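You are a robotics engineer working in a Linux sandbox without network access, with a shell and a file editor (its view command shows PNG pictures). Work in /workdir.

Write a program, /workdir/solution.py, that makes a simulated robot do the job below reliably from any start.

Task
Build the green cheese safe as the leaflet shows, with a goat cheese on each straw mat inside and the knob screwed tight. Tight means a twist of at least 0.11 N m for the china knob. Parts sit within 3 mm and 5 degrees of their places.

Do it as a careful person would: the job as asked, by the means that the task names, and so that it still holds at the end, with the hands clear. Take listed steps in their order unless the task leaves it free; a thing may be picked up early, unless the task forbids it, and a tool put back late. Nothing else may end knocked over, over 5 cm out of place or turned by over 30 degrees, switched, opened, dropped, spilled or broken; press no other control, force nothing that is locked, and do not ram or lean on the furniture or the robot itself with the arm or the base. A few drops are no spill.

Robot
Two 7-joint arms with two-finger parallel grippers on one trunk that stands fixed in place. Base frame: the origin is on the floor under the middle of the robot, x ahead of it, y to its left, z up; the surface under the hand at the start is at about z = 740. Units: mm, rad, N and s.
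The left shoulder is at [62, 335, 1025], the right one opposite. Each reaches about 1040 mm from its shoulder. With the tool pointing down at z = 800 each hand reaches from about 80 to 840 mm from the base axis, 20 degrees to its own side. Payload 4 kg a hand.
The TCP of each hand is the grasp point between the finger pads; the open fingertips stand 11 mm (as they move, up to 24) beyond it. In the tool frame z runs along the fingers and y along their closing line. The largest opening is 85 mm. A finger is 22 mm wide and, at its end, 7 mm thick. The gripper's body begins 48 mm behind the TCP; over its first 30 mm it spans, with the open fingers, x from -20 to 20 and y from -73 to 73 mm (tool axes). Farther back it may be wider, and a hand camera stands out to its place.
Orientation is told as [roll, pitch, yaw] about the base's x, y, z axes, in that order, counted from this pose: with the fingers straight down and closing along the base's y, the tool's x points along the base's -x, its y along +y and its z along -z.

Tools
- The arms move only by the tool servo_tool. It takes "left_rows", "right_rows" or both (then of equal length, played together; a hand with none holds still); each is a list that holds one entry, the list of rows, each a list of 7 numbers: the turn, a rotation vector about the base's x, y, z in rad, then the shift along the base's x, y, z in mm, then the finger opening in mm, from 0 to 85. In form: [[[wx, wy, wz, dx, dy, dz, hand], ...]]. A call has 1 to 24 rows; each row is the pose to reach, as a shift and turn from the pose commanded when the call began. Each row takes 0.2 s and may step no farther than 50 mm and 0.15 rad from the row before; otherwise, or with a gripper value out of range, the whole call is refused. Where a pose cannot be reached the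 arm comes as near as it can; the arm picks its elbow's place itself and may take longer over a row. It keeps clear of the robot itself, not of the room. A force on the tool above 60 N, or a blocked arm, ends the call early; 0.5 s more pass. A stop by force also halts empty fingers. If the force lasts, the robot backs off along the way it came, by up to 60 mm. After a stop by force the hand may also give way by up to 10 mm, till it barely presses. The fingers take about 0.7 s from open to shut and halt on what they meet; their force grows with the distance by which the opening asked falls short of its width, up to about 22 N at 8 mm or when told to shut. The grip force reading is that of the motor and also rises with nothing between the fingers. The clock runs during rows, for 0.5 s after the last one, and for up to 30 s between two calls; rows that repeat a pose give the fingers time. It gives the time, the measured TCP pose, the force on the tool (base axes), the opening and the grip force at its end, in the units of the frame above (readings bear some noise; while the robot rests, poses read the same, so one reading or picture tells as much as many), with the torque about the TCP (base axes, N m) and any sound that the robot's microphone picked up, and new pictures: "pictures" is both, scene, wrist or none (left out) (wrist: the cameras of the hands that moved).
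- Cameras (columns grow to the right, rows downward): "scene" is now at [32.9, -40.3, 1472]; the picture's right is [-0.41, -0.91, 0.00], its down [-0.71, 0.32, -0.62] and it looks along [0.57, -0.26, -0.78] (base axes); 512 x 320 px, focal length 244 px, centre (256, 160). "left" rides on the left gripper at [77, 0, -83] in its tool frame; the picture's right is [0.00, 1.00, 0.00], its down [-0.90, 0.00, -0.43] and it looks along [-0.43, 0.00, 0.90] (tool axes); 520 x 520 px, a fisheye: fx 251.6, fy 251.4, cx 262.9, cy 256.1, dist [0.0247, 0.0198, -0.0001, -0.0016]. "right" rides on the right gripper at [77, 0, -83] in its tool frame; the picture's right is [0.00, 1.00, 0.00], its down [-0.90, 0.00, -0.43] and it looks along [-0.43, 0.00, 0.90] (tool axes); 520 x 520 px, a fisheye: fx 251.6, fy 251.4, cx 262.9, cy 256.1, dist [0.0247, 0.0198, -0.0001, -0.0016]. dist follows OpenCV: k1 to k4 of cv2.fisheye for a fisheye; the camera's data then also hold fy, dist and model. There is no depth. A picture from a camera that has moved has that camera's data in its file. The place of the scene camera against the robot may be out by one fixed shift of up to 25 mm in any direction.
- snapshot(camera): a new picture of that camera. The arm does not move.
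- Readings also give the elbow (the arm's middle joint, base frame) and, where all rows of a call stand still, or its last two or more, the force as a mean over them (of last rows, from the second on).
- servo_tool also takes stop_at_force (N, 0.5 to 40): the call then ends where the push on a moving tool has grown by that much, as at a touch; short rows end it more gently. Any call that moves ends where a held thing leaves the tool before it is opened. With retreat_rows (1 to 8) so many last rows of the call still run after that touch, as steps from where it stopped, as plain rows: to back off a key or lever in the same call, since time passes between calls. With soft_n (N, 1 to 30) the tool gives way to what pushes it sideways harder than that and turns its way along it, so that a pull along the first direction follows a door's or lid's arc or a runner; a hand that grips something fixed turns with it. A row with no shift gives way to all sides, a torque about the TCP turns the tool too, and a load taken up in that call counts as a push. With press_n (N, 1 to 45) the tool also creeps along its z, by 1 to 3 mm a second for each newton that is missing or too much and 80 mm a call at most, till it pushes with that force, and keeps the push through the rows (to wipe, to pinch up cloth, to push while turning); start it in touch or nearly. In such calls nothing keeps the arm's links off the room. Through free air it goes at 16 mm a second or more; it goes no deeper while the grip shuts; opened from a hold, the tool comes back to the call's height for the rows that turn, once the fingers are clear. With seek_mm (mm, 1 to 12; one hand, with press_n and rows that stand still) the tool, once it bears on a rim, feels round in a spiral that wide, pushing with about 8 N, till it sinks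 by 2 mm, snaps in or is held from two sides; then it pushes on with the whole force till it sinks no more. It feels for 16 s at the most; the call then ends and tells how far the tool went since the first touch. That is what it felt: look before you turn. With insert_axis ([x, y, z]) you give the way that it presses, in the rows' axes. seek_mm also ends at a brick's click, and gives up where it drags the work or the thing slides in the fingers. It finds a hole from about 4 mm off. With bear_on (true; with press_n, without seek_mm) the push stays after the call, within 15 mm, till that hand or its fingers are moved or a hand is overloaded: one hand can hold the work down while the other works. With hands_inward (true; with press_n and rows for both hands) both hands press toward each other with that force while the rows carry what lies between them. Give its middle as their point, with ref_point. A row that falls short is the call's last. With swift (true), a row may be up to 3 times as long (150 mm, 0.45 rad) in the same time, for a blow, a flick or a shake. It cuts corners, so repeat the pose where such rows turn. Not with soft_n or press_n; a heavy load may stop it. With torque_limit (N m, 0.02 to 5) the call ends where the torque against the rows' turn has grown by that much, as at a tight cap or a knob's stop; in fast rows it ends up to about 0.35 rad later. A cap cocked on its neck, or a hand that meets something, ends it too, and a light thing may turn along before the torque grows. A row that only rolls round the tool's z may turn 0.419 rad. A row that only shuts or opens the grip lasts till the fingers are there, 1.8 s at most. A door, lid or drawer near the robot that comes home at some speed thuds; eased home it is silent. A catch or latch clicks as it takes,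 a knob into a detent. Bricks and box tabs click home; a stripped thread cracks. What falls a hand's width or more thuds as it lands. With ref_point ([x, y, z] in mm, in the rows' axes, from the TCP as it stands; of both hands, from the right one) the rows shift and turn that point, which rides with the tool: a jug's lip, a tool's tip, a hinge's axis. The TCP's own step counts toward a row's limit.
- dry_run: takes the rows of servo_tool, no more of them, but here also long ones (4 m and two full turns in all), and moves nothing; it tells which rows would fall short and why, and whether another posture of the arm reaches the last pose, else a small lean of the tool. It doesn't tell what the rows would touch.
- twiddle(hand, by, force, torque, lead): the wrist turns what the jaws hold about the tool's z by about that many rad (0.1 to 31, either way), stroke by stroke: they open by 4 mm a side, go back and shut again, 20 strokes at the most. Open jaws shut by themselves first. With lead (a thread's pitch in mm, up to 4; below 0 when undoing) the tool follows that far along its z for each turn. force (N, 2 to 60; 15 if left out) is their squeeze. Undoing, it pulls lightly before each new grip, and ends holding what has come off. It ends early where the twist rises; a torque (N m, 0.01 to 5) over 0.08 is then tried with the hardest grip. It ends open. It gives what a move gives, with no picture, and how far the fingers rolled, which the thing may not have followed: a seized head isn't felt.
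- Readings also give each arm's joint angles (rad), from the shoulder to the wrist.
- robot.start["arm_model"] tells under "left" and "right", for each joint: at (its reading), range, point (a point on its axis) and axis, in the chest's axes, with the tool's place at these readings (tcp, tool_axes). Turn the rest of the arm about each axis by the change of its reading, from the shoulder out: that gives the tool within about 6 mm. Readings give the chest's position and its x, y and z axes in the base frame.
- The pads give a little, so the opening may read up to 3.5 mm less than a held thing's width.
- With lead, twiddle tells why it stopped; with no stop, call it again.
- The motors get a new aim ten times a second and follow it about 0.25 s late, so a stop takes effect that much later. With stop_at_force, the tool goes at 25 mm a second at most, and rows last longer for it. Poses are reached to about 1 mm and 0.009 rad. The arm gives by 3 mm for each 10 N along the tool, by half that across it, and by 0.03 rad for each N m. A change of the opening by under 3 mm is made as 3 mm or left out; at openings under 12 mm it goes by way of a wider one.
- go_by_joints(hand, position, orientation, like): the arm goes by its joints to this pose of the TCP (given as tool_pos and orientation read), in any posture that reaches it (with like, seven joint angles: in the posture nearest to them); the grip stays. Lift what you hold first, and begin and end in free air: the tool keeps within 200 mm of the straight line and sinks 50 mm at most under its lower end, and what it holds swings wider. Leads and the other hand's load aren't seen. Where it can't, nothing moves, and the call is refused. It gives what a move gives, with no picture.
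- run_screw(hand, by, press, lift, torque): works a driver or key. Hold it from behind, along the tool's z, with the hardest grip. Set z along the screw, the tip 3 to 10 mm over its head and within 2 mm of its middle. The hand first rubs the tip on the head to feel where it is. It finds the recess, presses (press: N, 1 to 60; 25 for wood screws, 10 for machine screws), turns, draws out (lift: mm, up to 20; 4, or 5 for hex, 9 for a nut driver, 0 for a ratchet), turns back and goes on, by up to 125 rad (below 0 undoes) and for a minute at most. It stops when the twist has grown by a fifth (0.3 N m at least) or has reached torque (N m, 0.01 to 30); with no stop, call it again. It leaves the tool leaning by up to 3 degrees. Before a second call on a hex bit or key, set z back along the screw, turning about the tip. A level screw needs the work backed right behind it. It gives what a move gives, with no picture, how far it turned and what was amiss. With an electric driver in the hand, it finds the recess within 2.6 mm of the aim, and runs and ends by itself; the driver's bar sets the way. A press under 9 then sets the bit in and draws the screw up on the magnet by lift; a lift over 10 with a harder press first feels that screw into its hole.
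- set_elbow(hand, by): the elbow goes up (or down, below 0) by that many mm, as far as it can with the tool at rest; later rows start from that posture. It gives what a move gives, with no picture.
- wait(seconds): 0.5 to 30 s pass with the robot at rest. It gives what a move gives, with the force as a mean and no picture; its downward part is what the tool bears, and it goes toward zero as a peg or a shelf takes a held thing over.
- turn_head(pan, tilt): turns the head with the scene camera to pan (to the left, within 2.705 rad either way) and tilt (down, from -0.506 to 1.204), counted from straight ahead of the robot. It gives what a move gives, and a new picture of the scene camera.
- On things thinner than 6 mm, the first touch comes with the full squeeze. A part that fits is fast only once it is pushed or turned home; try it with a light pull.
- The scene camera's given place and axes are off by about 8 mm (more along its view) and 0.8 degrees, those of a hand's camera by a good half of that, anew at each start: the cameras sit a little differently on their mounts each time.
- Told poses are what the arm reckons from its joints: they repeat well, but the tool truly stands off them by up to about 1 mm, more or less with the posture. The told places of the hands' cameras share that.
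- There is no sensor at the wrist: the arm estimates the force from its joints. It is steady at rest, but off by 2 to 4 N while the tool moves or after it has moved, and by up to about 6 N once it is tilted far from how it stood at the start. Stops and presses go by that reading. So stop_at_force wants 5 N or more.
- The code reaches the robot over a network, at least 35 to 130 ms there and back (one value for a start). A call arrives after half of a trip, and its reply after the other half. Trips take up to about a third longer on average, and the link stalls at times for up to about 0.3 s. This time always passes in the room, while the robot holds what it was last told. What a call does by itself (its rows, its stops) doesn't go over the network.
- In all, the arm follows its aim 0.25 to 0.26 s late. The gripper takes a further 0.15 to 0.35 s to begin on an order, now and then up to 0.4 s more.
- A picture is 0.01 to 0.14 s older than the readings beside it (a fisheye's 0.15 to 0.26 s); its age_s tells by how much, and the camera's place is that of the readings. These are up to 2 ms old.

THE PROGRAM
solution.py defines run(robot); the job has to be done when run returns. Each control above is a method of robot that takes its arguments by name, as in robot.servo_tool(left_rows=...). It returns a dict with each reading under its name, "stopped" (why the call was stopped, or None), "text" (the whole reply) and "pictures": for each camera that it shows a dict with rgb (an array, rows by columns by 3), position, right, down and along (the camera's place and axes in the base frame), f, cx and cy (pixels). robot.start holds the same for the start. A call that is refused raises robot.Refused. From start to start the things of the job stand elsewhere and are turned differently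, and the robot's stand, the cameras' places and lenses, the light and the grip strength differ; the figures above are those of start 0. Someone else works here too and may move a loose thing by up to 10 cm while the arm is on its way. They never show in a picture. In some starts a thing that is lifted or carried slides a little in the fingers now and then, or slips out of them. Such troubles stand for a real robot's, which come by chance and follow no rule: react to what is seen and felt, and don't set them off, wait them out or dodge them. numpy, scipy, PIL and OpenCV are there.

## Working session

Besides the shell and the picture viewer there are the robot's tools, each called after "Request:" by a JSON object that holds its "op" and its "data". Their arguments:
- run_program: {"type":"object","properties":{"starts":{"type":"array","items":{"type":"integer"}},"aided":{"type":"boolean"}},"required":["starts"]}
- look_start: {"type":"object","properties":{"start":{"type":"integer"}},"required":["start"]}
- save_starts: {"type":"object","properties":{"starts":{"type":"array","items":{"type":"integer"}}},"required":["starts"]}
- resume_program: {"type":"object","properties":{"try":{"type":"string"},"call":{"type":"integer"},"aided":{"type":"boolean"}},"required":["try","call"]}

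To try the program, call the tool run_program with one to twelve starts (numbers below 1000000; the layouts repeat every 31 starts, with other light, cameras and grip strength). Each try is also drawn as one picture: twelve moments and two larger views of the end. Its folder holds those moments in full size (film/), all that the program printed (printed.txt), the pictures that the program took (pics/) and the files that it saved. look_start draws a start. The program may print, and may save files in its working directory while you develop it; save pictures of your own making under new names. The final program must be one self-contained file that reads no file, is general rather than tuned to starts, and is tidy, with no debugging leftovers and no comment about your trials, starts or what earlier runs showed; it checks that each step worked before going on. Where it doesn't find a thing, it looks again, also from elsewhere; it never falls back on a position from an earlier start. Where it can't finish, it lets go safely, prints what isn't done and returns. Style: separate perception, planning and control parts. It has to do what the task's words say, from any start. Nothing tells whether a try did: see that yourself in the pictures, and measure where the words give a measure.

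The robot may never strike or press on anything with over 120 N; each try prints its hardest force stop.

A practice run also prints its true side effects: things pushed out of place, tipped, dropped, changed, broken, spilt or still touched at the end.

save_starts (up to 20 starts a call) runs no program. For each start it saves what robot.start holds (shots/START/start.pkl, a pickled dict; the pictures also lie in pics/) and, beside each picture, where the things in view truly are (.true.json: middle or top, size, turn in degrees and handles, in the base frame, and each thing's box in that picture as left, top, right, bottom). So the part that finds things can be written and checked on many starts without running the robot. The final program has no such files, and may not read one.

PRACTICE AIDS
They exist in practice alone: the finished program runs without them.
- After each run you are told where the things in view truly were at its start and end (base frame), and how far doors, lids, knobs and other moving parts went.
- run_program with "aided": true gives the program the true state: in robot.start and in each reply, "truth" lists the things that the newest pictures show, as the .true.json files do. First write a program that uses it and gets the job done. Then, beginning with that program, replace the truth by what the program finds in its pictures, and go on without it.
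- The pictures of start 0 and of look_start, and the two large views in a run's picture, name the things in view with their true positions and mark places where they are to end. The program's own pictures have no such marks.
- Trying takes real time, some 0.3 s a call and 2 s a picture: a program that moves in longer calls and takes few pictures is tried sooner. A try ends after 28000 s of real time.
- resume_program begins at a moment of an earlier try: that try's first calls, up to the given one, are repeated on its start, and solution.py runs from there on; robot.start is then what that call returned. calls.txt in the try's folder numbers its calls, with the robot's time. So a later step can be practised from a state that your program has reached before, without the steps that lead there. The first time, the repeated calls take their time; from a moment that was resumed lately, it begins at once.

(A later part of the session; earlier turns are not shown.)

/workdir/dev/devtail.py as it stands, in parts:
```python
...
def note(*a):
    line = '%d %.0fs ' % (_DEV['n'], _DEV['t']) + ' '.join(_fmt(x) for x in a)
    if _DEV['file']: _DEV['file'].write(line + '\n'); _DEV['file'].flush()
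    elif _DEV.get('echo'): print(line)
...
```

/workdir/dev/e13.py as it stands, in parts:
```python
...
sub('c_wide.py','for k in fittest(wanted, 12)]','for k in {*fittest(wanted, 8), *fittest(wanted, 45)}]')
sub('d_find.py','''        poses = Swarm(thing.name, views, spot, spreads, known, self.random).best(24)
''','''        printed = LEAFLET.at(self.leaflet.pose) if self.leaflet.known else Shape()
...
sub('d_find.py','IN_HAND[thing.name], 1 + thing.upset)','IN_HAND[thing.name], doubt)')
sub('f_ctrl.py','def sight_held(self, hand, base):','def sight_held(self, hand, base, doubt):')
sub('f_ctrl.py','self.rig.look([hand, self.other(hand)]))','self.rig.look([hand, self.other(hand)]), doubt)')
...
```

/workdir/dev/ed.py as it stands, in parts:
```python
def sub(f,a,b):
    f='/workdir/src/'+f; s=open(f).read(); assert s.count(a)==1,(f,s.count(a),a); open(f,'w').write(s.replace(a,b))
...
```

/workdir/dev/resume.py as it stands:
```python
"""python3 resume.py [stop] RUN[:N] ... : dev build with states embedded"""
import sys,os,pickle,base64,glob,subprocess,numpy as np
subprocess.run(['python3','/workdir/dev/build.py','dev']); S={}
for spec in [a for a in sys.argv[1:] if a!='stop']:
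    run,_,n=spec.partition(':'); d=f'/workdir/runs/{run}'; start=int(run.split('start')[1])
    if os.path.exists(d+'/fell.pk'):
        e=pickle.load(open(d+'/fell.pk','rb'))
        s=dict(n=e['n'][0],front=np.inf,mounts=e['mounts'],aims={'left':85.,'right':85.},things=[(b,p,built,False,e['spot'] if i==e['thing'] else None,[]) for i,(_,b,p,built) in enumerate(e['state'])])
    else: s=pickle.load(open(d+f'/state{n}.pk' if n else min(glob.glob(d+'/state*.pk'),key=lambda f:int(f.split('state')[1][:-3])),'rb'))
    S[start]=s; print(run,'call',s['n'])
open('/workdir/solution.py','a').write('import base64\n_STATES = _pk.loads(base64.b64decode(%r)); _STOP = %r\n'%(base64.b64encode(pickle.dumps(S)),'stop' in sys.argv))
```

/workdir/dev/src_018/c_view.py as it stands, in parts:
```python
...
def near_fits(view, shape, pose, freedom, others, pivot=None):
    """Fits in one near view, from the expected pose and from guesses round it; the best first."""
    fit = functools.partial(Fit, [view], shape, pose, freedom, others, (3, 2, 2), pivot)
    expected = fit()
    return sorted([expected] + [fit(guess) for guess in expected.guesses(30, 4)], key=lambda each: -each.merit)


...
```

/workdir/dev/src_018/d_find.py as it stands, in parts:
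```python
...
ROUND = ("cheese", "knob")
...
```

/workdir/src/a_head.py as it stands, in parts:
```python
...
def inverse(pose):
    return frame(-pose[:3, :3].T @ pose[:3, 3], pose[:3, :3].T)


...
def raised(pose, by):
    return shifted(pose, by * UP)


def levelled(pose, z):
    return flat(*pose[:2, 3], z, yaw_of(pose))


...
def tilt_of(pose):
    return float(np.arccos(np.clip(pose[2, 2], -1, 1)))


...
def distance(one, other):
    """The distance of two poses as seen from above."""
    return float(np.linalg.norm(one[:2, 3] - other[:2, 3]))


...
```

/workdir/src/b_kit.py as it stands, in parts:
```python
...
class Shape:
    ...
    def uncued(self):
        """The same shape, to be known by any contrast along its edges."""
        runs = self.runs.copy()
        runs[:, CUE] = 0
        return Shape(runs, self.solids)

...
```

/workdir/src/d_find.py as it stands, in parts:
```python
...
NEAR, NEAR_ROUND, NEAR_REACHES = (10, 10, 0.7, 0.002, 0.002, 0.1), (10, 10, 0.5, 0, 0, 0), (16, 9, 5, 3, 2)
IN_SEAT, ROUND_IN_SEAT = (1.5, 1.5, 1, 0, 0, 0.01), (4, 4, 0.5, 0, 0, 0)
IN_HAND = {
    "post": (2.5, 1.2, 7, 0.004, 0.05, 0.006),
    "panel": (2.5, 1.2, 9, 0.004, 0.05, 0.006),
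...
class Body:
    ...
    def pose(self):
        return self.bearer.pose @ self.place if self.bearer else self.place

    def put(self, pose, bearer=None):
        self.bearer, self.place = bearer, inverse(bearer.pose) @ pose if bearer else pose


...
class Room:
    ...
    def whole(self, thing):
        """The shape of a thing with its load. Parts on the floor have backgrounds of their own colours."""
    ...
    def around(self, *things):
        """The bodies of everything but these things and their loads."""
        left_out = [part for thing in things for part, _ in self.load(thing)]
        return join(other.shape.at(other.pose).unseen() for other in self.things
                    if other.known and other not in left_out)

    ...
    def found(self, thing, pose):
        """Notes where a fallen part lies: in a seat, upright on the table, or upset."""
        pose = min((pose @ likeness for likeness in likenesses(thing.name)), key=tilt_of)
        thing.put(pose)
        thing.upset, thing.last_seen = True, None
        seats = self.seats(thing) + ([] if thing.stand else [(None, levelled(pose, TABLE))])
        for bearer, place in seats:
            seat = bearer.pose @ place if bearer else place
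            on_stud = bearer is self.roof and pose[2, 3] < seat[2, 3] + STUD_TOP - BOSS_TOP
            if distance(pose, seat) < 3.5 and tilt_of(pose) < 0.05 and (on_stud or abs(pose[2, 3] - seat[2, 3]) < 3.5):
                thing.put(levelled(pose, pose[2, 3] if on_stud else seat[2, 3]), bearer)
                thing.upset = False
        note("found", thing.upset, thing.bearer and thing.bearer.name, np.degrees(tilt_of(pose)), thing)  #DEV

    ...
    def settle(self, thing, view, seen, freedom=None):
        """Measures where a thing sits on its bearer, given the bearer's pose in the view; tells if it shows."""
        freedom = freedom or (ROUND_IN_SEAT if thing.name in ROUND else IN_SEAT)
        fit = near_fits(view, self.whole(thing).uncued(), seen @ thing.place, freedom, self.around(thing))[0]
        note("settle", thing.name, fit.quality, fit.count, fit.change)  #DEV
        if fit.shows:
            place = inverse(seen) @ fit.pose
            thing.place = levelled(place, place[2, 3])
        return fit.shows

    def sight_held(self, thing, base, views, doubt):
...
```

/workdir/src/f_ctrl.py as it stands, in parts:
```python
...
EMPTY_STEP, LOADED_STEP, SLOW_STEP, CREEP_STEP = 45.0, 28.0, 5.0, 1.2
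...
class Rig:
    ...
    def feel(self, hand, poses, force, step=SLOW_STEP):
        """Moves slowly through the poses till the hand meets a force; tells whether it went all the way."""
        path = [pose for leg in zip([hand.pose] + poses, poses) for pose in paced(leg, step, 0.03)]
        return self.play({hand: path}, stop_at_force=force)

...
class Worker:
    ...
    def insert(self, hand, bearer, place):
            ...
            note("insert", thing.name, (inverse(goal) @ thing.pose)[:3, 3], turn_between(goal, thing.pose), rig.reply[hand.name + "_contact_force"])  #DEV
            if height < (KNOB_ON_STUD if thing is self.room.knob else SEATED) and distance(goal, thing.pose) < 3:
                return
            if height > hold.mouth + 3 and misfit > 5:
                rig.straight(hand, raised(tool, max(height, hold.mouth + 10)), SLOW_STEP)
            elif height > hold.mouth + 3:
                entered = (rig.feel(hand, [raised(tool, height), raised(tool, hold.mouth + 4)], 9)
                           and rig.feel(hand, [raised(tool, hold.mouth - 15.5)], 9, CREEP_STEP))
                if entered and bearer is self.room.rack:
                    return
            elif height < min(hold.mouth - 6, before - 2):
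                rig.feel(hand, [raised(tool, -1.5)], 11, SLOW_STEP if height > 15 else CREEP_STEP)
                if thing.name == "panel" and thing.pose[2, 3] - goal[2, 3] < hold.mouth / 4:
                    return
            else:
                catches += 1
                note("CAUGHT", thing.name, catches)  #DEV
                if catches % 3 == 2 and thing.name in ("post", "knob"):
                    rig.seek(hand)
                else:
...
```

```bash
cd /workdir && cat > dev/key.sh <<'E'
#!/bin/bash
# key events of runs
for d in "$@"; do echo "== $(basename $d)"; grep -E "PRINT|found|rescue|dragged|picked|CAUGHT|CRASH|REFUSED|INJECTED|relay|pull|short|SOUND" $d/notes.txt | cut -c1-${W:-170} | head -${N:-30}; done
E
chmod +x dev/key.sh; dev/key.sh runs/027* runs/028*
```

```text
== 027_start117
144 303s found True None 89.6 <panel 540,-231,766 err -0.2,-0.4,-0.8 y-0 t90>
149 330s dragged [-64.0 0.000 0.000] [-61.0 0.48 0.40] [3.50 -2.00 6.90]
167 368s found True None 89.3 <panel 474,-232,767 err -0.0,-0.7,-0.5 y0 t90>
168 368s rescue right 8.82 slope 48.7 lean 0.000 skew 42.0 [-44.0 0.000 106.7] 27.0
172 389s picked 6.00 22.1 [0.51 -0.68 106.8]
188 426s PRINT Hitch: the panel does not show on the rack
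205 460s found True None 4.62 <panel 502,-293,793 err 0.3,0.0,-0.6 y0 t175>
206 460s rescue right 0.34 slope 4.62 lean 0.000 skew 0.000 [22.0 -0.000 95.7] 15.0
210 478s picked 6.00 21.9 [-0.095 -0.45 25.1]
258 587s PRINT Hitch: the roof is not where it was
304 872s PRINT The cheese safe is built and its knob is tight.
== 028_start1708
122 254s found True None 86.3 <panel 451,-83,770 err 0.2,-1.2,0.7 y1 t88>
127 278s dragged [-51.7 -21.4 0.000] [-51.7 -22.4 -0.47] [1.50 1.00 8.30]
144 310s found True None 88.3 <panel 403,-105,769 err -0.2,-0.7,-0.2 y0 t88>
146 322s rescue right 8.14 slope 58.3 lean 0.000 skew 30.0 [-44.0 0.000 106.7] 23.0
150 335s picked 6.10 22.5 [-0.15 0.31 85.5]
256 742s PRINT The cheese safe is built and its knob is tight.
```

```bash
cd /workdir && awk '$1>=172 && $1<=189' runs/027_start117/notes.txt | grep -v -E "update|survey|dry" | cut -c1-230; echo ...; awk '$1>=255 && $1<=263' runs/027_start117/notes.txt | grep -v -E "dry" | cut -c1-330
```

```text
172 389s picked 6.00 22.1 [0.51 -0.68 106.8]
176 398s held panel [[0.86 44] [0.87 100]] [1.18 0.55 -6.55 0.005 -0.027 -0.001]
176 398s sight rack 0.84 231 [2.16 -1.63 -0.29 0.000 -0.000 0.001]
176 398s sight rack 0.89 258 [-1.67 0.097 -0.29 -0.000 -0.000 0.002]
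176 398s adjusted 0.95 [-1.07 -0.047 1.80 -0.000 -0.015 -0.001] [[0.068 -0.22 -0.70] [-0.20 0.37 0.40]] <panel 504,-297,921 err 1.4,-0.2,-0.2 y0 t178> <rack 514,-279,752 err 1.9,-1.4,0.0 y0 t0>
176 398s insert panel [3.89 0.91 126.3] [-0.025 -0.039 -0.005] [-0.10 -1.20 -0.10]
178 400s held panel [[0.81 42] [0.82 100]] [-0.33 -0.62 -0.036 -0.000 0.012 -0.003]
178 400s sight rack 0.87 219 [1.66 -0.41 -0.29 0.000 -0.001 -0.001]
178 400s sight rack 0.90 264 [-1.99 0.86 -0.28 -0.000 -0.000 -0.000]
178 400s adjusted 0.95 [0.50 0.41 -0.096 -0.000 -0.006 0.002] [[-0.19 -0.23 -0.76] [-0.19 0.27 0.32]] <panel 502,-297,921 err 1.1,-0.7,0.9 y-0 t179> <rack 514,-280,752 err 1.6,-1.5,0.0 y0 t0>
178 400s insert panel [-0.78 0.18 126.4] [0.001 0.007 0.003] [-0.70 -0.40 0.20]
187 423s move panel right 2.48 0.000 [551.0 -118.7 768.0]
188 426s sight rack 0.71 277 [0.41 0.28 -0.37 0.001 0.000 0.001]
188 426s settle panel 0.49 66 [5.51 1.84 0.20 -0.005]
188 426s PRINT Hitch: the panel does not show on the rack
188 426s STATE saved
...
257 584s move roof left 0.21 0.000 [542.1 -52.4 868.0]
258 587s sight roof 0.29 128 [13.3 14.3 -0.22 -0.000 0.000 -0.005]
258 587s PRINT Hitch: the roof is not where it was
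258 587s STATE saved
261 594s update roof [0.035 623 [-2.65 -10.5 0.096]]
261 594s update floor [0.70 1246 [0.64 1.20 0.001]]
261 594s update rack [0.91 825 [-0.026 0.33 -0.000]]
261 594s update holder [0.66 404 [0.026 -0.081 0.001]]
261 594s update leaflet [0.78 514 [0.083 -0.099 -0.001]]
261 594s update knob [0.65 101 [0.33 0.17]]
261 594s search roof [[0.86 672 544.0 231.0 740.0] [0.25 489 547.0 95.0 740.0] [0.090 269 553.0 -164.0 740.0] [0.14 172 936.0 581.0 740.0] [0.12 302 495.0 -654.0 740.0]]
261 594s survey [] <roof 544,231,768 err -0.5,-1.0,0.5 y0 t0> <floor 543,-51,754 err 0.8,-1.2,0.0 y0 t0> <rack 513,-279,752 err 1.4,-0.1,0.0 y0 t0> <holder 693,-271,750 err 0.9,-0.7,0.0 y0 t0> <leaflet 838,-29,872 err 2.5,-1.1,-1.0 y0 t0> <knob 680,171,757 err 0.2,-1.3,0.0 t0>
263 598s move roof left 0.26 0.000 [542.8 -51.2 868.0]
```

```bash
cd /workdir/dev && python3 - <<'E'
from ed import *
sub('d_find.py','''IN_SEAT, ROUND_IN_SEAT = (1.5, 1.5, 1, 0, 0, 0.01), (4, 4, 0.5, 0, 0, 0)
''','''IN_SEAT, ROUND_IN_SEAT = (1.5, 1.5, 1, 0, 0, 0.01), (4, 4, 0.5, 0, 0, 0)
LEANING_IN_SEAT = (1.5, 1.5, 1, 0.04, 0.04, 0.01)
''')
sub('d_find.py','''        freedom = freedom or (ROUND_IN_SEAT if thing.name in ROUND else IN_SEAT)
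        fit = near_fits(view, self.whole(thing).uncued(), seen @ thing.place, freedom, self.around(thing))[0]
        note("settle", thing.name, fit.quality, fit.count, fit.change)  #DEV
        if fit.shows:
            place = inverse(seen) @ fit.pose
            thing.place = levelled(place, place[2, 3])
        return fit.shows
''','''        handled = thing.bearer is thing.stand and thing.seats
        freedom = freedom or (ROUND_IN_SEAT if thing.name in ROUND else LEANING_IN_SEAT if handled else IN_SEAT)
        fit = near_fits(view, self.whole(thing).uncued(), seen @ thing.place, freedom, self.around(thing))[0]
        note("settle", thing.name, fit.quality, fit.count, fit.change)  #DEV
        if fit.shows:
            place = inverse(seen) @ fit.pose
            thing.place = place if handled else levelled(place, place[2, 3])
        return fit.shows
''')
sub('d_find.py','''            if distance(pose, seat) < 3.5 and tilt_of(pose) < 0.05 and (on_stud or abs(pose[2, 3] - seat[2, 3]) < 3.5):
                thing.put(levelled(pose, pose[2, 3] if on_stud else seat[2, 3]), bearer)
                thing.upset = False
''','''            in_stand = bearer and bearer is thing.stand
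            if (distance(pose, seat) < 3.5 and tilt_of(pose) < (0.1 if in_stand else 0.05)
                    and (on_stud or abs(pose[2, 3] - seat[2, 3]) < 3.5)):
                thing.put(pose if in_stand else levelled(pose, pose[2, 3] if on_stud else seat[2, 3]), bearer)
                thing.upset = False
''')
sub('f_ctrl.py','''                if entered and bearer is self.room.rack:
                    return
''','''                if entered and bearer is self.room.rack:
                    rig.feel(hand, [raised(tool, -1.5)], 6, CREEP_STEP)
                    return
''')
E
python3 resume.py stop
```

```text
2360 lines
```

Request:
{"op": "run_program", "data": {"starts": [3007,3108,3209,3310,3407,3508,3609,3710,3808,3909], "aided": true}}

```text
start 3007: the program ran to its end; ended at 824 s after 324 calls; force stops 0; side effects: none; picture: runs/029_start3007/film.png
truly, at the start (base frame, mm): cheese safe floor middle [566.0, -163.0, 754.0], turned -82.0 degrees; grooved post middle [629.0, -356.0, 810.0], turned -93.0 degrees; gauze panel middle [461.0, -346.0, 794.0], turned 1.0 degrees; grooved post middle [626.0, -414.0, 810.0], turned -93.0 degrees; gauze panel middle [461.0, -387.0, 794.0], turned 1.0 degrees; grooved post middle [623.0, -472.0, 810.0], turned -3.0 degrees; gauze panel middle [462.0, -429.0, 794.0], turned 1.0 degrees; grooved post middle [620.0, -530.0, 810.0], turned -3.0 degrees; gauze panel middle [463.0, -471.0, 794.0], turned 1.0 degrees; goat cheese middle [608.0, -4.0, 756.0], turned -23.0 degrees; goat cheese middle [638.0, 198.0, 756.0], turned 38.0 degrees; cheese safe roof middle [470.0, 65.0, 768.0], turned -90.0 degrees; china knob middle [470.0, 227.0, 757.0], turned -16.0 degrees; post holder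 middle [624.0, -443.0, 750.0], turned -93.0 degrees; panel holder middle [462.0, -408.0, 752.0], turned -89.0 degrees; cheese safe leaflet middle [784.0, -150.0, 873.0], turned -90.0 degrees
truly, at the end (base frame, mm): cheese safe floor middle [566.0, -163.0, 754.0], turned -82.0 degrees; grooved post middle [490.0, -105.0, 818.0], turned -82.0 degrees; gauze panel middle [666.0, -293.0, 786.0], turned -124.0 degrees; grooved post middle [624.0, -86.0, 818.0], turned -171.0 degrees; gauze panel middle [635.0, -153.0, 817.0], turned -82.0 degrees; grooved post middle [508.0, -239.0, 818.0], turned 8.0 degrees; gauze panel middle [575.0, -230.0, 817.0], turned 8.0 degrees; grooved post middle [644.0, -220.0, 818.0], turned 99.0 degrees; gauze panel middle [557.0, -95.0, 817.0], turned 8.0 degrees; goat cheese middle [593.0, -182.0, 784.0], turned -15.0 degrees; goat cheese middle [543.0, -144.0, 784.0], turned 31.0 degrees; cheese safe roof middle [470.0, 65.0, 768.0], turned -90.0 degrees; china knob middle [470.0, 227.0, 757.0], turned -16.0 degrees; panel holder middle [462.0, -409.0, 752.0], turned -89.0 degrees; post holder middle [624.0, -443.0, 750.0], turned -93.0 degrees; hive roof middle [448.0, -785.0, 768.0], turned -90.0 degrees
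Hitch: the panel slipped out of the hand
Hitch: a part for the floor, or the floor itself, was not found
Hitch: no hand gets at the fallen panel
Hitch: no hand gets at the fallen panel
Hitch: no hand gets at the fallen panel
Hitch: no hand gets at the fallen panel
Hitch: no hand gets at the fallen panel
Hitch: no hand gets at the fallen panel
Hitch: no hand gets at the fallen panel
Hitch: no hand gets at the fallen panel
Hitch: no hand gets at the fallen panel
Not done: slide the panels between the posts; set the roof on the posts; screw the knob tight.
time 824.1 calls 324 cpu 138

start 3108: the program ran to its end; ended at 314 s after 141 calls; force stops 0; side effects: none; picture: runs/029_start3108/film.png
truly, at the start (base frame, mm): cheese safe floor middle [588.0, -17.0, 754.0], turned -86.0 degrees; grooved post middle [655.0, -173.0, 810.0], turned -83.0 degrees; gauze panel middle [524.0, -198.0, 794.0], turned -10.0 degrees; grooved post middle [662.0, -231.0, 810.0], turned -83.0 degrees; gauze panel middle [517.0, -239.0, 794.0], turned -10.0 degrees; grooved post middle [669.0, -288.0, 810.0], turned 7.0 degrees; gauze panel middle [509.0, -280.0, 794.0], turned -10.0 degrees; grooved post middle [676.0, -346.0, 810.0], turned 7.0 degrees; gauze panel middle [502.0, -322.0, 794.0], turned -10.0 degrees; goat cheese middle [690.0, 157.0, 756.0], turned -164.0 degrees; goat cheese middle [783.0, 262.0, 756.0], turned -1.0 degrees; cheese safe roof middle [535.0, 222.0, 768.0], turned 75.0 degrees; china knob middle [713.0, 305.0, 757.0], turned -161.0 degrees; panel holder middle [513.0, -260.0, 752.0], turned -100.0 degrees; post holder middle [666.0, -260.0, 750.0], turned -83.0 degrees; cheese safe leaflet middle [834.0, 0.0, 873.0],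 turned -90.0 degrees
truly, at the end (base frame, mm): cheese safe floor middle [588.0, -17.0, 754.0], turned -86.0 degrees; grooved post middle [515.0, 46.0, 818.0], turned -86.0 degrees; gauze panel middle [656.0, -13.0, 817.0], turned -87.0 degrees; grooved post middle [651.0, 55.0, 818.0], turned -176.0 degrees; gauze panel middle [524.0, -197.0, 794.0], turned -10.0 degrees; grooved post middle [524.0, -89.0, 818.0], turned 3.0 degrees; gauze panel middle [509.0, -279.0, 794.0], turned -10.0 degrees; grooved post middle [660.0, -81.0, 818.0], turned 94.0 degrees; gauze panel middle [502.0, -321.0, 794.0], turned -10.0 degrees; goat cheese middle [612.0, -37.0, 784.0], turned -160.0 degrees; goat cheese middle [566.0, 4.0, 784.0], turned -131.0 degrees; cheese safe roof middle [535.0, 222.0, 768.0], turned 75.0 degrees; china knob middle [713.0, 305.0, 757.0], turned -161.0 degrees; panel holder middle [513.0, -259.0, 752.0], turned -100.0 degrees; post holder middle [666.0, -260.0, 750.0], turned -83.0 degrees; cheese safe leaflet middle [834.0, 0.0, 873.0], turned -90.0 degrees
Hitch: the panel slipped out of the hand
RECOVERED <panel 525,-196,794 err 0.9,0.9,0.5 y-0 t0>
time 313.5 calls 141 cpu 27

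start 3209: the program ran to its end; ended at 594 s after 246 calls; force stops 0; side effects: none; picture: runs/029_start3209/film.png
truly, at the start (base frame, mm): cheese safe floor middle [573.0, 14.0, 754.0], turned -95.0 degrees; grooved post middle [671.0, -176.0, 810.0], turned -89.0 degrees; gauze panel middle [549.0, -168.0, 794.0], turned -7.0 degrees; grooved post middle [672.0, -234.0, 810.0], turned -89.0 degrees; gauze panel middle [544.0, -210.0, 794.0], turned -7.0 degrees; grooved post middle [673.0, -292.0, 810.0], turned 1.0 degrees; gauze panel middle [538.0, -252.0, 794.0], turned -7.0 degrees; grooved post middle [675.0, -350.0, 810.0], turned 1.0 degrees; gauze panel middle [533.0, -293.0, 794.0], turned -7.0 degrees; goat cheese middle [742.0, 355.0, 756.0], turned -68.0 degrees; goat cheese middle [638.0, 360.0, 756.0], turned 114.0 degrees; cheese safe roof middle [531.0, 219.0, 768.0], turned -91.0 degrees; china knob middle [680.0, 202.0, 757.0], turned -44.0 degrees; panel holder middle [541.0, -231.0, 752.0], turned -97.0 degrees; post holder middle [673.0, -263.0, 750.0], turned -89.0 degrees; cheese safe leaflet middle [827.0, 30.0, 873.0], turned -92.0 degrees
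truly, at the end (base frame, mm): cheese safe floor middle [573.0, 15.0, 754.0], turned -95.0 degrees; grooved post middle [511.0, 88.0, 818.0], turned -94.0 degrees; gauze panel middle [641.0, 10.0, 817.0], turned -95.0 degrees; grooved post middle [646.0, 77.0, 818.0], turned 175.0 degrees; gauze panel middle [579.0, 82.0, 817.0], turned -4.0 degrees; grooved post middle [500.0, -47.0, 818.0], turned -5.0 degrees; gauze panel middle [568.0, -53.0, 817.0], turned -5.0 degrees; grooved post middle [636.0, -58.0, 818.0], turned 86.0 degrees; gauze panel middle [549.0, -220.0, 796.0], turned -5.0 degrees; goat cheese middle [591.0, -9.0, 784.0], turned -73.0 degrees; goat cheese middle [553.0, 39.0, 784.0], turned 95.0 degrees; cheese safe roof middle [531.0, 219.0, 768.0], turned -91.0 degrees; china knob middle [680.0, 202.0, 757.0], turned -44.0 degrees; hive roof middle [498.0, -635.0, 768.0], turned -90.0 degrees; panel holder middle [554.0, -147.0, 766.0], turned -95.0 degrees; post holder middle [673.0, -263.0, 750.0], turned -89.0 degrees
Hitch: the panel slipped out of the hand
Hitch: the rack is not where it was
Hitch: a part for the floor, or the floor itself, was not found
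Hitch: a part for the floor, or the floor itself, was not found
Hitch: a part for the floor, or the floor itself, was not found
Hitch: a part for the floor, or the floor itself, was not found
Hitch: a part for the floor, or the floor itself, was not found
Hitch: a part for the floor, or the floor itself, was not found
Hitch: a part for the floor, or the floor itself, was not found
Hitch: a part for the floor, or the floor itself, was not found
Not done: slide the panels between the posts; set the roof on the posts; screw the knob tight.
time 594.1 calls 246 cpu 78

start 3310: the program ran to its end; ended at 376 s after 166 calls; force stops 0; side effects: none; picture: runs/029_start3310/film.png
truly, at the start (base frame, mm): cheese safe floor middle [542.0, -50.0, 754.0], turned 7.0 degrees; grooved post middle [693.0, -183.0, 810.0], turned -91.0 degrees; gauze panel middle [547.0, -226.0, 794.0], turned -33.0 degrees; grooved post middle [693.0, -241.0, 810.0], turned -91.0 degrees; gauze panel middle [524.0, -261.0, 794.0], turned -33.0 degrees; grooved post middle [692.0, -299.0, 810.0], turned -1.0 degrees; gauze panel middle [501.0, -296.0, 794.0], turned -33.0 degrees; grooved post middle [691.0, -357.0, 810.0], turned -1.0 degrees; gauze panel middle [478.0, -331.0, 794.0], turned -33.0 degrees; goat cheese middle [787.0, 300.0, 756.0], turned 118.0 degrees; goat cheese middle [674.0, 293.0, 756.0], turned -150.0 degrees; cheese safe roof middle [528.0, 155.0, 768.0], turned -88.0 degrees; china knob middle [680.0, 172.0, 757.0], turned 45.0 degrees; panel holder middle [512.0, -278.0, 752.0], turned -123.0 degrees; post holder middle [692.0, -270.0, 750.0], turned -91.0 degrees; cheese safe leaflet middle [836.0, -28.0, 873.0], turned -90.0 degrees
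truly, at the end (base frame, mm): cheese safe floor middle [542.0, -50.0, 754.0], turned 7.0 degrees; grooved post middle [466.0, 9.0, 818.0], turned -83.0 degrees; gauze panel middle [609.0, -42.0, 817.0], turned -83.0 degrees; grooved post middle [601.0, 25.0, 818.0], turned -173.0 degrees; gauze panel middle [534.0, 17.0, 817.0], turned 7.0 degrees; grooved post middle [483.0, -126.0, 818.0], turned 7.0 degrees; gauze panel middle [550.0, -118.0, 817.0], turned 7.0 degrees; grooved post middle [618.0, -110.0, 818.0], turned 97.0 degrees; gauze panel middle [502.0, -297.0, 794.0], turned -33.0 degrees; goat cheese middle [561.0, -27.0, 784.0], turned 110.0 degrees; goat cheese middle [522.0, -75.0, 784.0], turned -158.0 degrees; cheese safe roof middle [528.0, 155.0, 768.0], turned -88.0 degrees; china knob middle [680.0, 172.0, 757.0], turned 45.0 degrees; panel holder middle [512.0, -278.0, 752.0], turned -123.0 degrees; post holder middle [692.0, -270.0, 750.0], turned -91.0 degrees; cheese safe leaflet middle [836.0, -28.0, 873.0], turned -90.0 degrees
Hitch: the panel slipped out of the hand
RECOVERED <panel 501,-296,794 err -0.6,0.9,0.5 y0 t0>
time 376.1 calls 166 cpu 29

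start 3407: the program ran to its end; ended at 881 s after 299 calls; force stops 0; side effects: none; picture: runs/029_start3407/film.png
truly, at the start (base frame, mm): cheese safe floor middle [604.0, 3.0, 754.0], turned 0.0 degrees; grooved post middle [732.0, -141.0, 810.0], turned -100.0 degrees; gauze panel middle [577.0, -199.0, 794.0], turned 3.0 degrees; grooved post middle [722.0, -198.0, 810.0], turned -100.0 degrees; gauze panel middle [579.0, -240.0, 794.0], turned 3.0 degrees; grooved post middle [712.0, -255.0, 810.0], turned -10.0 degrees; gauze panel middle [581.0, -282.0, 794.0], turned 3.0 degrees; grooved post middle [702.0, -312.0, 810.0], turned -10.0 degrees; gauze panel middle [583.0, -324.0, 794.0], turned 3.0 degrees; goat cheese middle [801.0, 259.0, 756.0], turned -152.0 degrees; goat cheese middle [710.0, 146.0, 756.0], turned 28.0 degrees; cheese safe roof middle [558.0, 220.0, 768.0], turned -177.0 degrees; china knob middle [763.0, 336.0, 757.0], turned 49.0 degrees; panel holder middle [580.0, -261.0, 752.0], turned -87.0 degrees; post holder middle [717.0, -226.0, 750.0], turned -100.0 degrees; cheese safe leaflet middle [884.0, 0.0, 873.0], turned -90.0 degrees
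truly, at the end (base frame, mm): cheese safe floor middle [550.0, -1.0, 754.0], turned -3.0 degrees; grooved post middle [732.0, -140.0, 810.0], turned 80.0 degrees; gauze panel middle [577.0, -199.0, 794.0], turned 3.0 degrees; grooved post middle [722.0, -198.0, 810.0], turned -100.0 degrees; gauze panel middle [579.0, -240.0, 794.0], turned 3.0 degrees; grooved post middle [712.0, -255.0, 810.0], turned -10.0 degrees; gauze panel middle [581.0, -282.0, 794.0], turned 3.0 degrees; grooved post middle [478.0, -65.0, 818.0], turned -1.0 degrees; gauze panel middle [583.0, -324.0, 794.0], turned 3.0 degrees; goat cheese middle [529.0, -21.0, 784.0], turned 144.0 degrees; goat cheese middle [574.0, 18.0, 784.0], turned 24.0 degrees; cheese safe roof middle [558.0, 220.0, 768.0], turned -177.0 degrees; china knob middle [763.0, 336.0, 757.0], turned 49.0 degrees; panel holder middle [580.0, -261.0, 752.0], turned -87.0 degrees; post holder middle [717.0, -226.0, 750.0], turned -100.0 degrees; cheese safe leaflet middle [884.0, 0.0, 873.0], turned -90.0 degrees
Hitch: the post slipped out of the hand
Hitch: the holder is not where it was
Hitch: the post does not show on the holder
Hitch: the fingers met something on their way to the post
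Hitch: the post slipped out of the hand
RECOVERED <post 732,-141,810 err 0.0,-0.7,0.0 y0 t0>
time 881.2 calls 299 cpu 218

start 3508: the program ran to its end; ended at 735 s after 329 calls; force stops 0; side effects: none; picture: runs/029_start3508/film.png
truly, at the start (base frame, mm): cheese safe floor middle [588.0, 47.0, 754.0], turned -92.0 degrees; grooved post middle [671.0, -95.0, 810.0], turned -95.0 degrees; gauze panel middle [498.0, -138.0, 794.0], turned 13.0 degrees; grooved post middle [666.0, -153.0, 810.0], turned -95.0 degrees; gauze panel middle [507.0, -179.0, 794.0], turned 13.0 degrees; grooved post middle [661.0, -211.0, 810.0], turned -5.0 degrees; gauze panel middle [517.0, -220.0, 794.0], turned 13.0 degrees; grooved post middle [656.0, -269.0, 810.0], turned -5.0 degrees; gauze panel middle [527.0, -261.0, 794.0], turned 13.0 degrees; goat cheese middle [653.0, 317.0, 756.0], turned 109.0 degrees; goat cheese middle [834.0, 282.0, 756.0], turned 29.0 degrees; cheese safe roof middle [506.0, 285.0, 768.0], turned -83.0 degrees; china knob middle [674.0, 218.0, 757.0], turned 124.0 degrees; panel holder middle [512.0, -199.0, 752.0], turned -77.0 degrees; post holder middle [663.0, -182.0, 750.0], turned -95.0 degrees; cheese safe leaflet middle [828.0, -5.0, 873.0], turned -93.0 degrees
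truly, at the end (base frame, mm): cheese safe floor middle [510.0, 46.0, 754.0], turned -95.0 degrees; grooved post middle [448.0, 120.0, 818.0], turned -95.0 degrees; gauze panel middle [516.0, 114.0, 818.0], turned -5.0 degrees; grooved post middle [584.0, 108.0, 818.0], turned 175.0 degrees; gauze panel middle [508.0, -51.0, 773.0], turned 90.0 degrees; grooved post middle [571.0, -28.0, 818.0], turned 86.0 degrees; gauze panel middle [517.0, -218.0, 794.0], turned 13.0 degrees; grooved post middle [436.0, -16.0, 818.0], turned -4.0 degrees; gauze panel middle [527.0, -259.0, 794.0], turned 13.0 degrees; goat cheese middle [531.0, 22.0, 784.0], turned 104.0 degrees; goat cheese middle [492.0, 69.0, 784.0], turned 23.0 degrees; cheese safe roof middle [506.0, 285.0, 768.0], turned -83.0 degrees; china knob middle [674.0, 218.0, 757.0], turned 124.0 degrees; hive roof middle [498.0, -585.0, 768.0], turned -90.0 degrees; panel holder middle [512.0, -197.0, 752.0], turned -77.0 degrees; crown board middle [660.0, -585.0, 750.0], turned -90.0 degrees
Hitch: the panel slipped out of the hand
Hitch: no hand gets at the fallen panel
Hitch: no hand gets at the fallen panel
Hitch: no hand gets at the fallen panel
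Hitch: no hand gets at the fallen panel
Hitch: no hand gets at the fallen panel
Hitch: no hand gets at the fallen panel
Hitch: no hand gets at the fallen panel
Hitch: no hand gets at the fallen panel
Hitch: no hand gets at the fallen panel
Hitch: no hand gets at the fallen panel
Hitch: no hand gets at the fallen panel
Hitch: no hand gets at the fallen panel
Not done: slide the panels between the posts; set the roof on the posts; screw the knob tight.
time 735.5 calls 329 cpu 127

start 3609: the program ran to its end; ended at 328 s after 154 calls; force stops 0; side effects: none; picture: runs/029_start3609/film.png
truly, at the start (base frame, mm): cheese safe floor middle [512.0, -21.0, 754.0], turned -82.0 degrees; grooved post middle [629.0, -171.0, 810.0], turned -91.0 degrees; gauze panel middle [481.0, -191.0, 794.0], turned -18.0 degrees; grooved post middle [628.0, -229.0, 810.0], turned -91.0 degrees; gauze panel middle [467.0, -231.0, 794.0], turned -18.0 degrees; grooved post middle [627.0, -287.0, 810.0], turned -1.0 degrees; gauze panel middle [454.0, -271.0, 794.0], turned -18.0 degrees; grooved post middle [626.0, -345.0, 810.0], turned -1.0 degrees; gauze panel middle [441.0, -311.0, 794.0], turned -18.0 degrees; goat cheese middle [610.0, 168.0, 756.0], turned -33.0 degrees; goat cheese middle [605.0, 369.0, 756.0], turned 134.0 degrees; cheese safe roof middle [459.0, 239.0, 768.0], turned -94.0 degrees; china knob middle [725.0, 322.0, 757.0], turned -175.0 degrees; panel holder middle [461.0, -251.0, 752.0], turned -108.0 degrees; post holder middle [627.0, -258.0, 750.0], turned -91.0 degrees; cheese safe leaflet middle [781.0, -18.0, 873.0], turned -89.0 degrees
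truly, at the end (base frame, mm): cheese safe floor middle [512.0, -21.0, 754.0], turned -82.0 degrees; grooved post middle [435.0, 37.0, 818.0], turned -82.0 degrees; gauze panel middle [580.0, -12.0, 817.0], turned -82.0 degrees; grooved post middle [570.0, 56.0, 818.0], turned -172.0 degrees; gauze panel middle [503.0, 46.0, 817.0], turned 8.0 degrees; grooved post middle [454.0, -97.0, 818.0], turned 10.0 degrees; gauze panel middle [481.0, -192.0, 794.0], turned -18.0 degrees; grooved post middle [588.0, -79.0, 818.0], turned 97.0 degrees; gauze panel middle [441.0, -311.0, 794.0], turned -18.0 degrees; goat cheese middle [487.0, -4.0, 784.0], turned -40.0 degrees; goat cheese middle [536.0, -40.0, 784.0], turned 126.0 degrees; cheese safe roof middle [459.0, 239.0, 768.0], turned -94.0 degrees; china knob middle [725.0, 322.0, 757.0], turned -175.0 degrees; panel holder middle [461.0, -251.0, 752.0], turned -108.0 degrees; post holder middle [627.0, -258.0, 750.0], turned -91.0 degrees; cheese safe leaflet middle [781.0, -18.0, 873.0], turned -89.0 degrees
Hitch: the panel slipped out of the hand
RECOVERED <panel 480,-192,794 err -0.6,-0.1,0.5 y-0 t0>
time 327.6 calls 154 cpu 28

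start 3710: the program ran to its end; ended at 1067 s after 528 calls; force stops 0; side effects: none; picture: runs/029_start3710/film.png
truly, at the start (base frame, mm): cheese safe floor middle [534.0, -1.0, 754.0], turned 93.0 degrees; grooved post middle [621.0, -155.0, 810.0], turned -83.0 degrees; gauze panel middle [467.0, -168.0, 794.0], turned -13.0 degrees; grooved post middle [628.0, -213.0, 810.0], turned -83.0 degrees; gauze panel middle [457.0, -209.0, 794.0], turned -13.0 degrees; grooved post middle [634.0, -271.0, 810.0], turned 7.0 degrees; gauze panel middle [448.0, -250.0, 794.0], turned -13.0 degrees; grooved post middle [641.0, -328.0, 810.0], turned 7.0 degrees; gauze panel middle [438.0, -291.0, 794.0], turned -13.0 degrees; goat cheese middle [392.0, 46.0, 756.0], turned 29.0 degrees; goat cheese middle [624.0, 293.0, 756.0], turned -119.0 degrees; cheese safe roof middle [444.0, 254.0, 768.0], turned 87.0 degrees; china knob middle [588.0, 369.0, 757.0], turned 6.0 degrees; panel holder middle [453.0, -229.0, 752.0], turned -103.0 degrees; post holder middle [631.0, -242.0, 750.0], turned -83.0 degrees; cheese safe leaflet middle [789.0, -23.0, 873.0], turned -90.0 degrees
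truly, at the end (base frame, mm): cheese safe floor middle [534.0, -1.0, 754.0], turned 92.0 degrees; grooved post middle [463.0, 64.0, 818.0], turned -87.0 degrees; gauze panel middle [602.0, 2.0, 817.0], turned -88.0 degrees; grooved post middle [599.0, 70.0, 818.0], turned -178.0 degrees; gauze panel middle [532.0, 67.0, 817.0], turned 3.0 degrees; grooved post middle [469.0, -72.0, 818.0], turned 3.0 degrees; gauze panel middle [537.0, -70.0, 817.0], turned 2.0 degrees; grooved post middle [605.0, -66.0, 818.0], turned 93.0 degrees; gauze panel middle [466.0, -4.0, 817.0], turned -88.0 degrees; goat cheese middle [510.0, 20.0, 784.0], turned 32.0 degrees; goat cheese middle [557.0, -20.0, 784.0], turned -116.0 degrees; cheese safe roof middle [445.0, 255.0, 768.0], turned 90.0 degrees; china knob middle [588.0, 369.0, 757.0], turned 6.0 degrees; hive roof middle [448.0, -635.0, 768.0], turned -90.0 degrees; panel holder middle [453.0, -229.0, 752.0], turned -103.0 degrees; crown board middle [610.0, -635.0, 750.0], turned -90.0 degrees
Hitch: the panel slipped out of the hand
Hitch: the panel does not go in
Hitch: the panel does not go in
Hitch: the panel does not go in
Hitch: the panel does not go in
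Hitch: the panel does not go in
Hitch: the panel does not go in
Hitch: the panel slipped out of the hand
Hitch: a pose was out of reach
Hitch: a pose was out of reach
Hitch: a pose was out of reach
Hitch: a pose was out of reach
Hitch: a pose was out of reach
Hitch: a pose was out of reach
Hitch: a pose was out of reach
Hitch: a pose was out of reach
Hitch: a pose was out of reach
Hitch: a pose was out of reach
Hitch: a pose was out of reach
Not done: set the roof on the posts; screw the knob tight.
time 1066.8 calls 528 cpu 82

start 3808: the program ran to its end; ended at 445 s after 206 calls; force stops 0; side effects: none; picture: runs/029_start3808/film.png
truly, at the start (base frame, mm): cheese safe floor middle [634.0, -117.0, 754.0], turned -96.0 degrees; grooved post middle [745.0, -268.0, 810.0], turned -92.0 degrees; gauze panel middle [541.0, -268.0, 794.0], turned 19.0 degrees; grooved post middle [743.0, -326.0, 810.0], turned -92.0 degrees; gauze panel middle [555.0, -308.0, 794.0], turned 19.0 degrees; grooved post middle [741.0, -384.0, 810.0], turned -2.0 degrees; gauze panel middle [568.0, -348.0, 794.0], turned 19.0 degrees; grooved post middle [740.0, -442.0, 810.0], turned -2.0 degrees; gauze panel middle [582.0, -388.0, 794.0], turned 19.0 degrees; goat cheese middle [731.0, 31.0, 756.0], turned -83.0 degrees; goat cheese middle [727.0, 129.0, 756.0], turned -95.0 degrees; cheese safe roof middle [573.0, 90.0, 768.0], turned 0.0 degrees; china knob middle [757.0, 211.0, 757.0], turned -151.0 degrees; panel holder middle [562.0, -328.0, 752.0], turned -71.0 degrees; post holder middle [742.0, -355.0, 750.0], turned -92.0 degrees
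truly, at the end (base frame, mm): cheese safe floor middle [634.0, -117.0, 754.0], turned -96.0 degrees; grooved post middle [573.0, -43.0, 818.0], turned -96.0 degrees; gauze panel middle [640.0, -49.0, 817.0], turned -6.0 degrees; grooved post middle [708.0, -56.0, 818.0], turned 176.0 degrees; gauze panel middle [627.0, -184.0, 817.0], turned -6.0 degrees; grooved post middle [695.0, -191.0, 818.0], turned 84.0 degrees; gauze panel middle [568.0, -345.0, 794.0], turned 19.0 degrees; grooved post middle [559.0, -177.0, 818.0], turned -6.0 degrees; gauze panel middle [702.0, -123.0, 817.0], turned 84.0 degrees; goat cheese middle [654.0, -141.0, 784.0], turned -74.0 degrees; goat cheese middle [615.0, -93.0, 784.0], turned -101.0 degrees; cheese safe roof middle [573.0, 90.0, 768.0], turned 0.0 degrees; china knob middle [757.0, 211.0, 757.0], turned -151.0 degrees; panel holder middle [562.0, -328.0, 752.0], turned -71.0 degrees; hive roof middle [548.0, -735.0, 768.0], turned -90.0 degrees; post holder middle [742.0, -355.0, 750.0], turned -92.0 degrees
Hitch: the panel slipped out of the hand
Hitch: no grip takes a panel to its place
Hitch: no grip takes a panel to its place
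Hitch: no grip takes a panel to its place
Hitch: no grip takes a panel to its place
Hitch: no grip takes a panel to its place
Hitch: no grip takes a panel to its place
Hitch: no grip takes a panel to its place
Hitch: no grip takes a panel to its place
Not done: slide the panels between the posts; set the roof on the posts; screw the knob tight.
time 445.4 calls 206 cpu 34

start 3909: the program ran to its end; ended at 287 s after 138 calls; force stops 0; side effects: none; picture: runs/029_start3909/film.png
truly, at the start (base frame, mm): cheese safe floor middle [457.0, 44.0, 754.0], turned 96.0 degrees; grooved post middle [613.0, -152.0, 810.0], turned -86.0 degrees; gauze panel middle [451.0, -98.0, 794.0], turned 2.0 degrees; grooved post middle [616.0, -210.0, 810.0], turned -86.0 degrees; gauze panel middle [452.0, -140.0, 794.0], turned 2.0 degrees; grooved post middle [620.0, -268.0, 810.0], turned 4.0 degrees; gauze panel middle [453.0, -182.0, 794.0], turned 2.0 degrees; grooved post middle [624.0, -326.0, 810.0], turned 4.0 degrees; gauze panel middle [454.0, -224.0, 794.0], turned 2.0 degrees; goat cheese middle [612.0, 100.0, 756.0], turned -72.0 degrees; goat cheese middle [757.0, 330.0, 756.0], turned 30.0 degrees; cheese safe roof middle [548.0, 303.0, 768.0], turned -77.0 degrees; china knob middle [708.0, 429.0, 757.0], turned 156.0 degrees; panel holder middle [452.0, -161.0, 752.0], turned -88.0 degrees; post holder middle [618.0, -239.0, 750.0], turned -86.0 degrees; cheese safe leaflet middle [767.0, -67.0, 873.0], turned -91.0 degrees
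truly, at the end (base frame, mm): cheese safe floor middle [457.0, 44.0, 754.0], turned 96.0 degrees; grooved post middle [382.0, 105.0, 818.0], turned -85.0 degrees; gauze panel middle [525.0, 51.0, 817.0], turned -84.0 degrees; grooved post middle [518.0, 119.0, 818.0], turned -173.0 degrees; gauze panel middle [451.0, 112.0, 817.0], turned 6.0 degrees; grooved post middle [397.0, -30.0, 818.0], turned 6.0 degrees; gauze panel middle [451.0, -86.0, 769.0], turned 10.0 degrees; grooved post middle [532.0, -16.0, 818.0], turned 96.0 degrees; gauze panel middle [454.0, -223.0, 794.0], turned 2.0 degrees; goat cheese middle [432.0, 63.0, 784.0], turned -66.0 degrees; goat cheese middle [480.0, 24.0, 784.0], turned 21.0 degrees; cheese safe roof middle [548.0, 303.0, 768.0], turned -77.0 degrees; china knob middle [708.0, 429.0, 757.0], turned 156.0 degrees; hive roof middle [448.0, -585.0, 768.0], turned -90.0 degrees; crown board middle [610.0, -585.0, 750.0], turned -90.0 degrees; panel holder middle [452.0, -160.0, 752.0], turned -88.0 degrees
Hitch: the panel slipped out of the hand
Hitch: a pose was out of reach
Hitch: a pose was out of reach
Hitch: a pose was out of reach
Hitch: a pose was out of reach
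Hitch: a pose was out of reach
Hitch: a pose was out of reach
Hitch: a pose was out of reach
Hitch: a pose was out of reach
Hitch: a pose was out of reach
Hitch: a pose was out of reach
Hitch: a pose was out of reach
Hitch: a pose was out of reach
Not done: slide the panels between the posts; set the roof on the posts; screw the knob tight.
time 287.2 calls 138 cpu 16
```

```bash
cd /workdir && N=14 dev/key.sh runs/029*
```

```text
== 029_start3007
92 207s INJECTED [right 7 11]
92 211s SOUND [heard: thud]
93 212s PRINT Hitch: the panel slipped out of the hand
181 428s PRINT Hitch: a part for the floor, or the floor itself, was not found
200 471s found True None 89.2 <panel 667,-293,786 err 1.3,-0.2,0.0 y-0 t90>
200 471s PRINT Hitch: no hand gets at the fallen panel
215 513s found True None 89.9 <panel 666,-293,786 err 0.4,0.1,-0.1 y0 t90>
215 513s PRINT Hitch: no hand gets at the fallen panel
231 560s found True None 89.1 <panel 667,-293,786 err 1.2,0.3,0.3 y-0 t90>
231 560s PRINT Hitch: no hand gets at the fallen panel
246 600s found True None 89.8 <panel 666,-293,786 err 0.5,0.4,0.3 y0 t90>
246 600s PRINT Hitch: no hand gets at the fallen panel
262 646s found True None 89.3 <panel 667,-293,786 err 1.1,0.2,0.1 y-0 t90>
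262 646s PRINT Hitch: no hand gets at the fallen panel
== 029_start3108
107 228s INJECTED [right 8 11]
107 232s SOUND [heard: thud]
108 233s PRINT Hitch: the panel slipped out of the hand
124 264s found True None 35.5 <panel 585,16,841 err 1.2,1.0,0.0 y-0 t36>
125 264s rescue left 3.12 slope 36.2 lean 15.0 skew 0.000 [-2.51 0.000 95.4] 15.0
129 282s picked 6.00 35.7 [0.002 0.74 25.3]
141 314s PRINT RECOVERED <panel 525,-196,794 err 0.9,0.9,0.5 y-0 t0>
== 029_start3209
121 260s INJECTED [right 9 2]
122 263s PRINT Hitch: the panel slipped out of the hand
139 300s found False rack 5.01 <panel 544,-206,794 err -0.8,1.4,-0.2 y-0 t5>
145 320s SOUND [heard: thud]
151 329s CAUGHT panel 1
156 337s CAUGHT panel 2
161 345s CAUGHT panel 3
172 365s PRINT Hitch: the rack is not where it was
181 391s PRINT Hitch: a part for the floor, or the floor itself, was not found
190 418s PRINT Hitch: a part for the floor, or the floor itself, was not found
199 447s PRINT Hitch: a part for the floor, or the floor itself, was not found
208 475s PRINT Hitch: a part for the floor, or the floor itself, was not found
217 503s PRINT Hitch: a part for the floor, or the floor itself, was not found
226 531s PRINT Hitch: a part for the floor, or the floor itself, was not found
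== 029_start3310
131 282s INJECTED [right 10 6]
131 284s SOUND [heard: thud]
132 285s PRINT Hitch: the panel slipped out of the hand
149 322s found True None 87.4 <panel 510,-210,769 err -1.0,-0.6,0.3 y0 t88>
150 322s rescue right 18.0 slope 57.2 lean 55.0 skew 30.0 [-63.0 0.000 63.9] 31.0
154 344s picked 5.90 25.4 [-0.54 0.21 85.1]
166 376s PRINT RECOVERED <panel 501,-296,794 err -0.6,0.9,0.5 y0 t0>
== 029_start3407
50 116s pull [-55.0 -0.019 0.000] 41.9
65 144s PRINT Hitch: the post slipped out of the hand
106 286s PRINT Hitch: the holder is not where it was
147 424s PRINT Hitch: the post does not show on the holder
223 686s found True None 23.9 <post 717,-222,812 err -0.4,-0.9,0.2 y89 t24>
224 686s rescue right 2.03 slope 10.9 lean 0.000 skew 13.0 [0.000 0.000 102.7] 41.0
227 701s PRINT Hitch: the fingers met something on their way to the post
242 735s found False holder 0.079 <post 722,-199,810 err 0.4,-1.0,0.2 y91 t0>
254 772s found False holder 0.22 <post 712,-255,810 err 0.4,-0.3,0.5 y0 t0>
261 793s PRINT Hitch: the post slipped out of the hand
279 828s found True None 73.5 <post 674,51,769 err 0.1,-1.5,-0.0 y-180 t74>
280 828s rescue left 7.55 slope 31.0 lean 45.0 skew 0.000 [-0.000 -14.6 96.6] 35.0
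284 844s picked 26.1 43.8 [-0.31 0.26 24.9]
299 881s PRINT RECOVERED <post 732,-141,810 err 0.0,-0.7,0.0 y0 t0>
== 029_start3508
42 102s CAUGHT post 1
47 110s CAUGHT post 2
52 122s pull [-79.9 3.05 0.000] 56.8
125 262s INJECTED [left 8 8]
126 265s PRINT Hitch: the panel slipped out of the hand
142 295s found True None 89.8 <panel 509,-49,772 err 0.6,1.8,-1.3 y0 t90>
142 295s PRINT Hitch: no hand gets at the fallen panel
158 331s found True None 89.3 <panel 509,-49,772 err 0.7,1.9,-0.9 y-0 t90>
158 331s PRINT Hitch: no hand gets at the fallen panel
175 372s found True None 89.9 <panel 509,-49,772 err 0.5,2.0,-1.0 y0 t90>
175 372s PRINT Hitch: no hand gets at the fallen panel
192 410s found True None 89.4 <panel 509,-49,772 err 0.6,1.8,-1.0 y-0 t90>
192 410s PRINT Hitch: no hand gets at the fallen panel
209 451s found True None 89.9 <panel 508,-49,772 err 0.2,2.0,-0.9 y0 t90>
== 029_start3609
117 241s INJECTED [right 9 7]
117 243s SOUND [heard: thud]
118 244s PRINT Hitch: the panel slipped out of the hand
135 276s found True None 13.5 <panel 512,-112,789 err -1.4,0.8,0.9 y-0 t14>
136 276s rescue left 0.97 slope 13.5 lean 0.000 skew 0.000 [0.000 0.000 95.7] 15.0
141 296s picked 6.10 41.4 [-0.14 0.002 24.6]
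154 328s PRINT RECOVERED <panel 480,-192,794 err -0.6,-0.1,0.5 y-0 t0>
== 029_start3710
137 286s INJECTED [right 10 8]
137 289s SOUND [heard: thud]
138 290s PRINT Hitch: the panel slipped out of the hand
143 303s dry left 4 left hand would fall short: row 2, 3, 4 (row 2: joint 1 at its end (1 is at the shoulder); short by 8.0 mm and 0.052 rad; another posture of the arm r
148 308s dry left 3 left hand would fall short: row 2, 3 (row 2: joint 1 at its end (1 is at the shoulder); short by 87.0 mm and 0.175 rad; another posture of the arm rea
149 308s dry left 4 left hand would fall short: row 2, 3, 4 (row 2: joint 1 at its end (1 is at the shoulder); short by 70.0 mm and 0.087 rad; another posture of the arm 
150 308s dry left 4 left hand would fall short: row 2, 3, 4 (row 2: joint 1 at its end (1 is at the shoulder); short by 58.0 mm and 0.279 rad; another posture of the arm 
159 323s found True None 63.1 <panel 436,-133,763 err 0.3,0.1,0.0 y-0 t64>
160 323s rescue right 5.76 slope 21.1 lean 0.000 skew 42.0 [0.000 0.000 106.7] 27.0
164 345s picked 6.10 33.1 [-0.55 -0.90 106.3]
173 362s CAUGHT panel 1
178 369s CAUGHT panel 2
186 381s CAUGHT panel 3
195 393s CAUGHT panel 4
== 029_start3808
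106 220s INJECTED [right 8 1]
107 223s PRINT Hitch: the panel slipped out of the hand
126 264s found False rack 5.05 <panel 566,-345,793 err -1.7,0.1,-0.5 y-0 t5>
161 340s PRINT Hitch: no grip takes a panel to its place
164 347s PRINT Hitch: no grip takes a panel to its place
167 354s PRINT Hitch: no grip takes a panel to its place
170 362s PRINT Hitch: no grip takes a panel to its place
173 370s PRINT Hitch: no grip takes a panel to its place
176 377s PRINT Hitch: no grip takes a panel to its place
179 384s PRINT Hitch: no grip takes a panel to its place
182 392s PRINT Hitch: no grip takes a panel to its place
206 445s PRINT Not done: slide the panels between the posts; set the roof on the posts; screw the knob tight.
== 029_start3909
124 267s INJECTED [left 9 3]
125 270s PRINT Hitch: the panel slipped out of the hand
126 274s short 85.2
126 274s PRINT Hitch: a pose was out of reach
127 275s short th: 85.2
127 275s PRINT Hitch: a pose was out of reach
128 276s short th: 85.2
128 276s PRINT Hitch: a pose was out of reach
129 277s short 2
129 277s PRINT Hitch: a pose was out of reach
130 278s short dth: 85.2
130 278s PRINT Hitch: a pose was out of reach
131 279s short th: 85.2
131 279s PRINT Hitch: a pose was out of reach
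```

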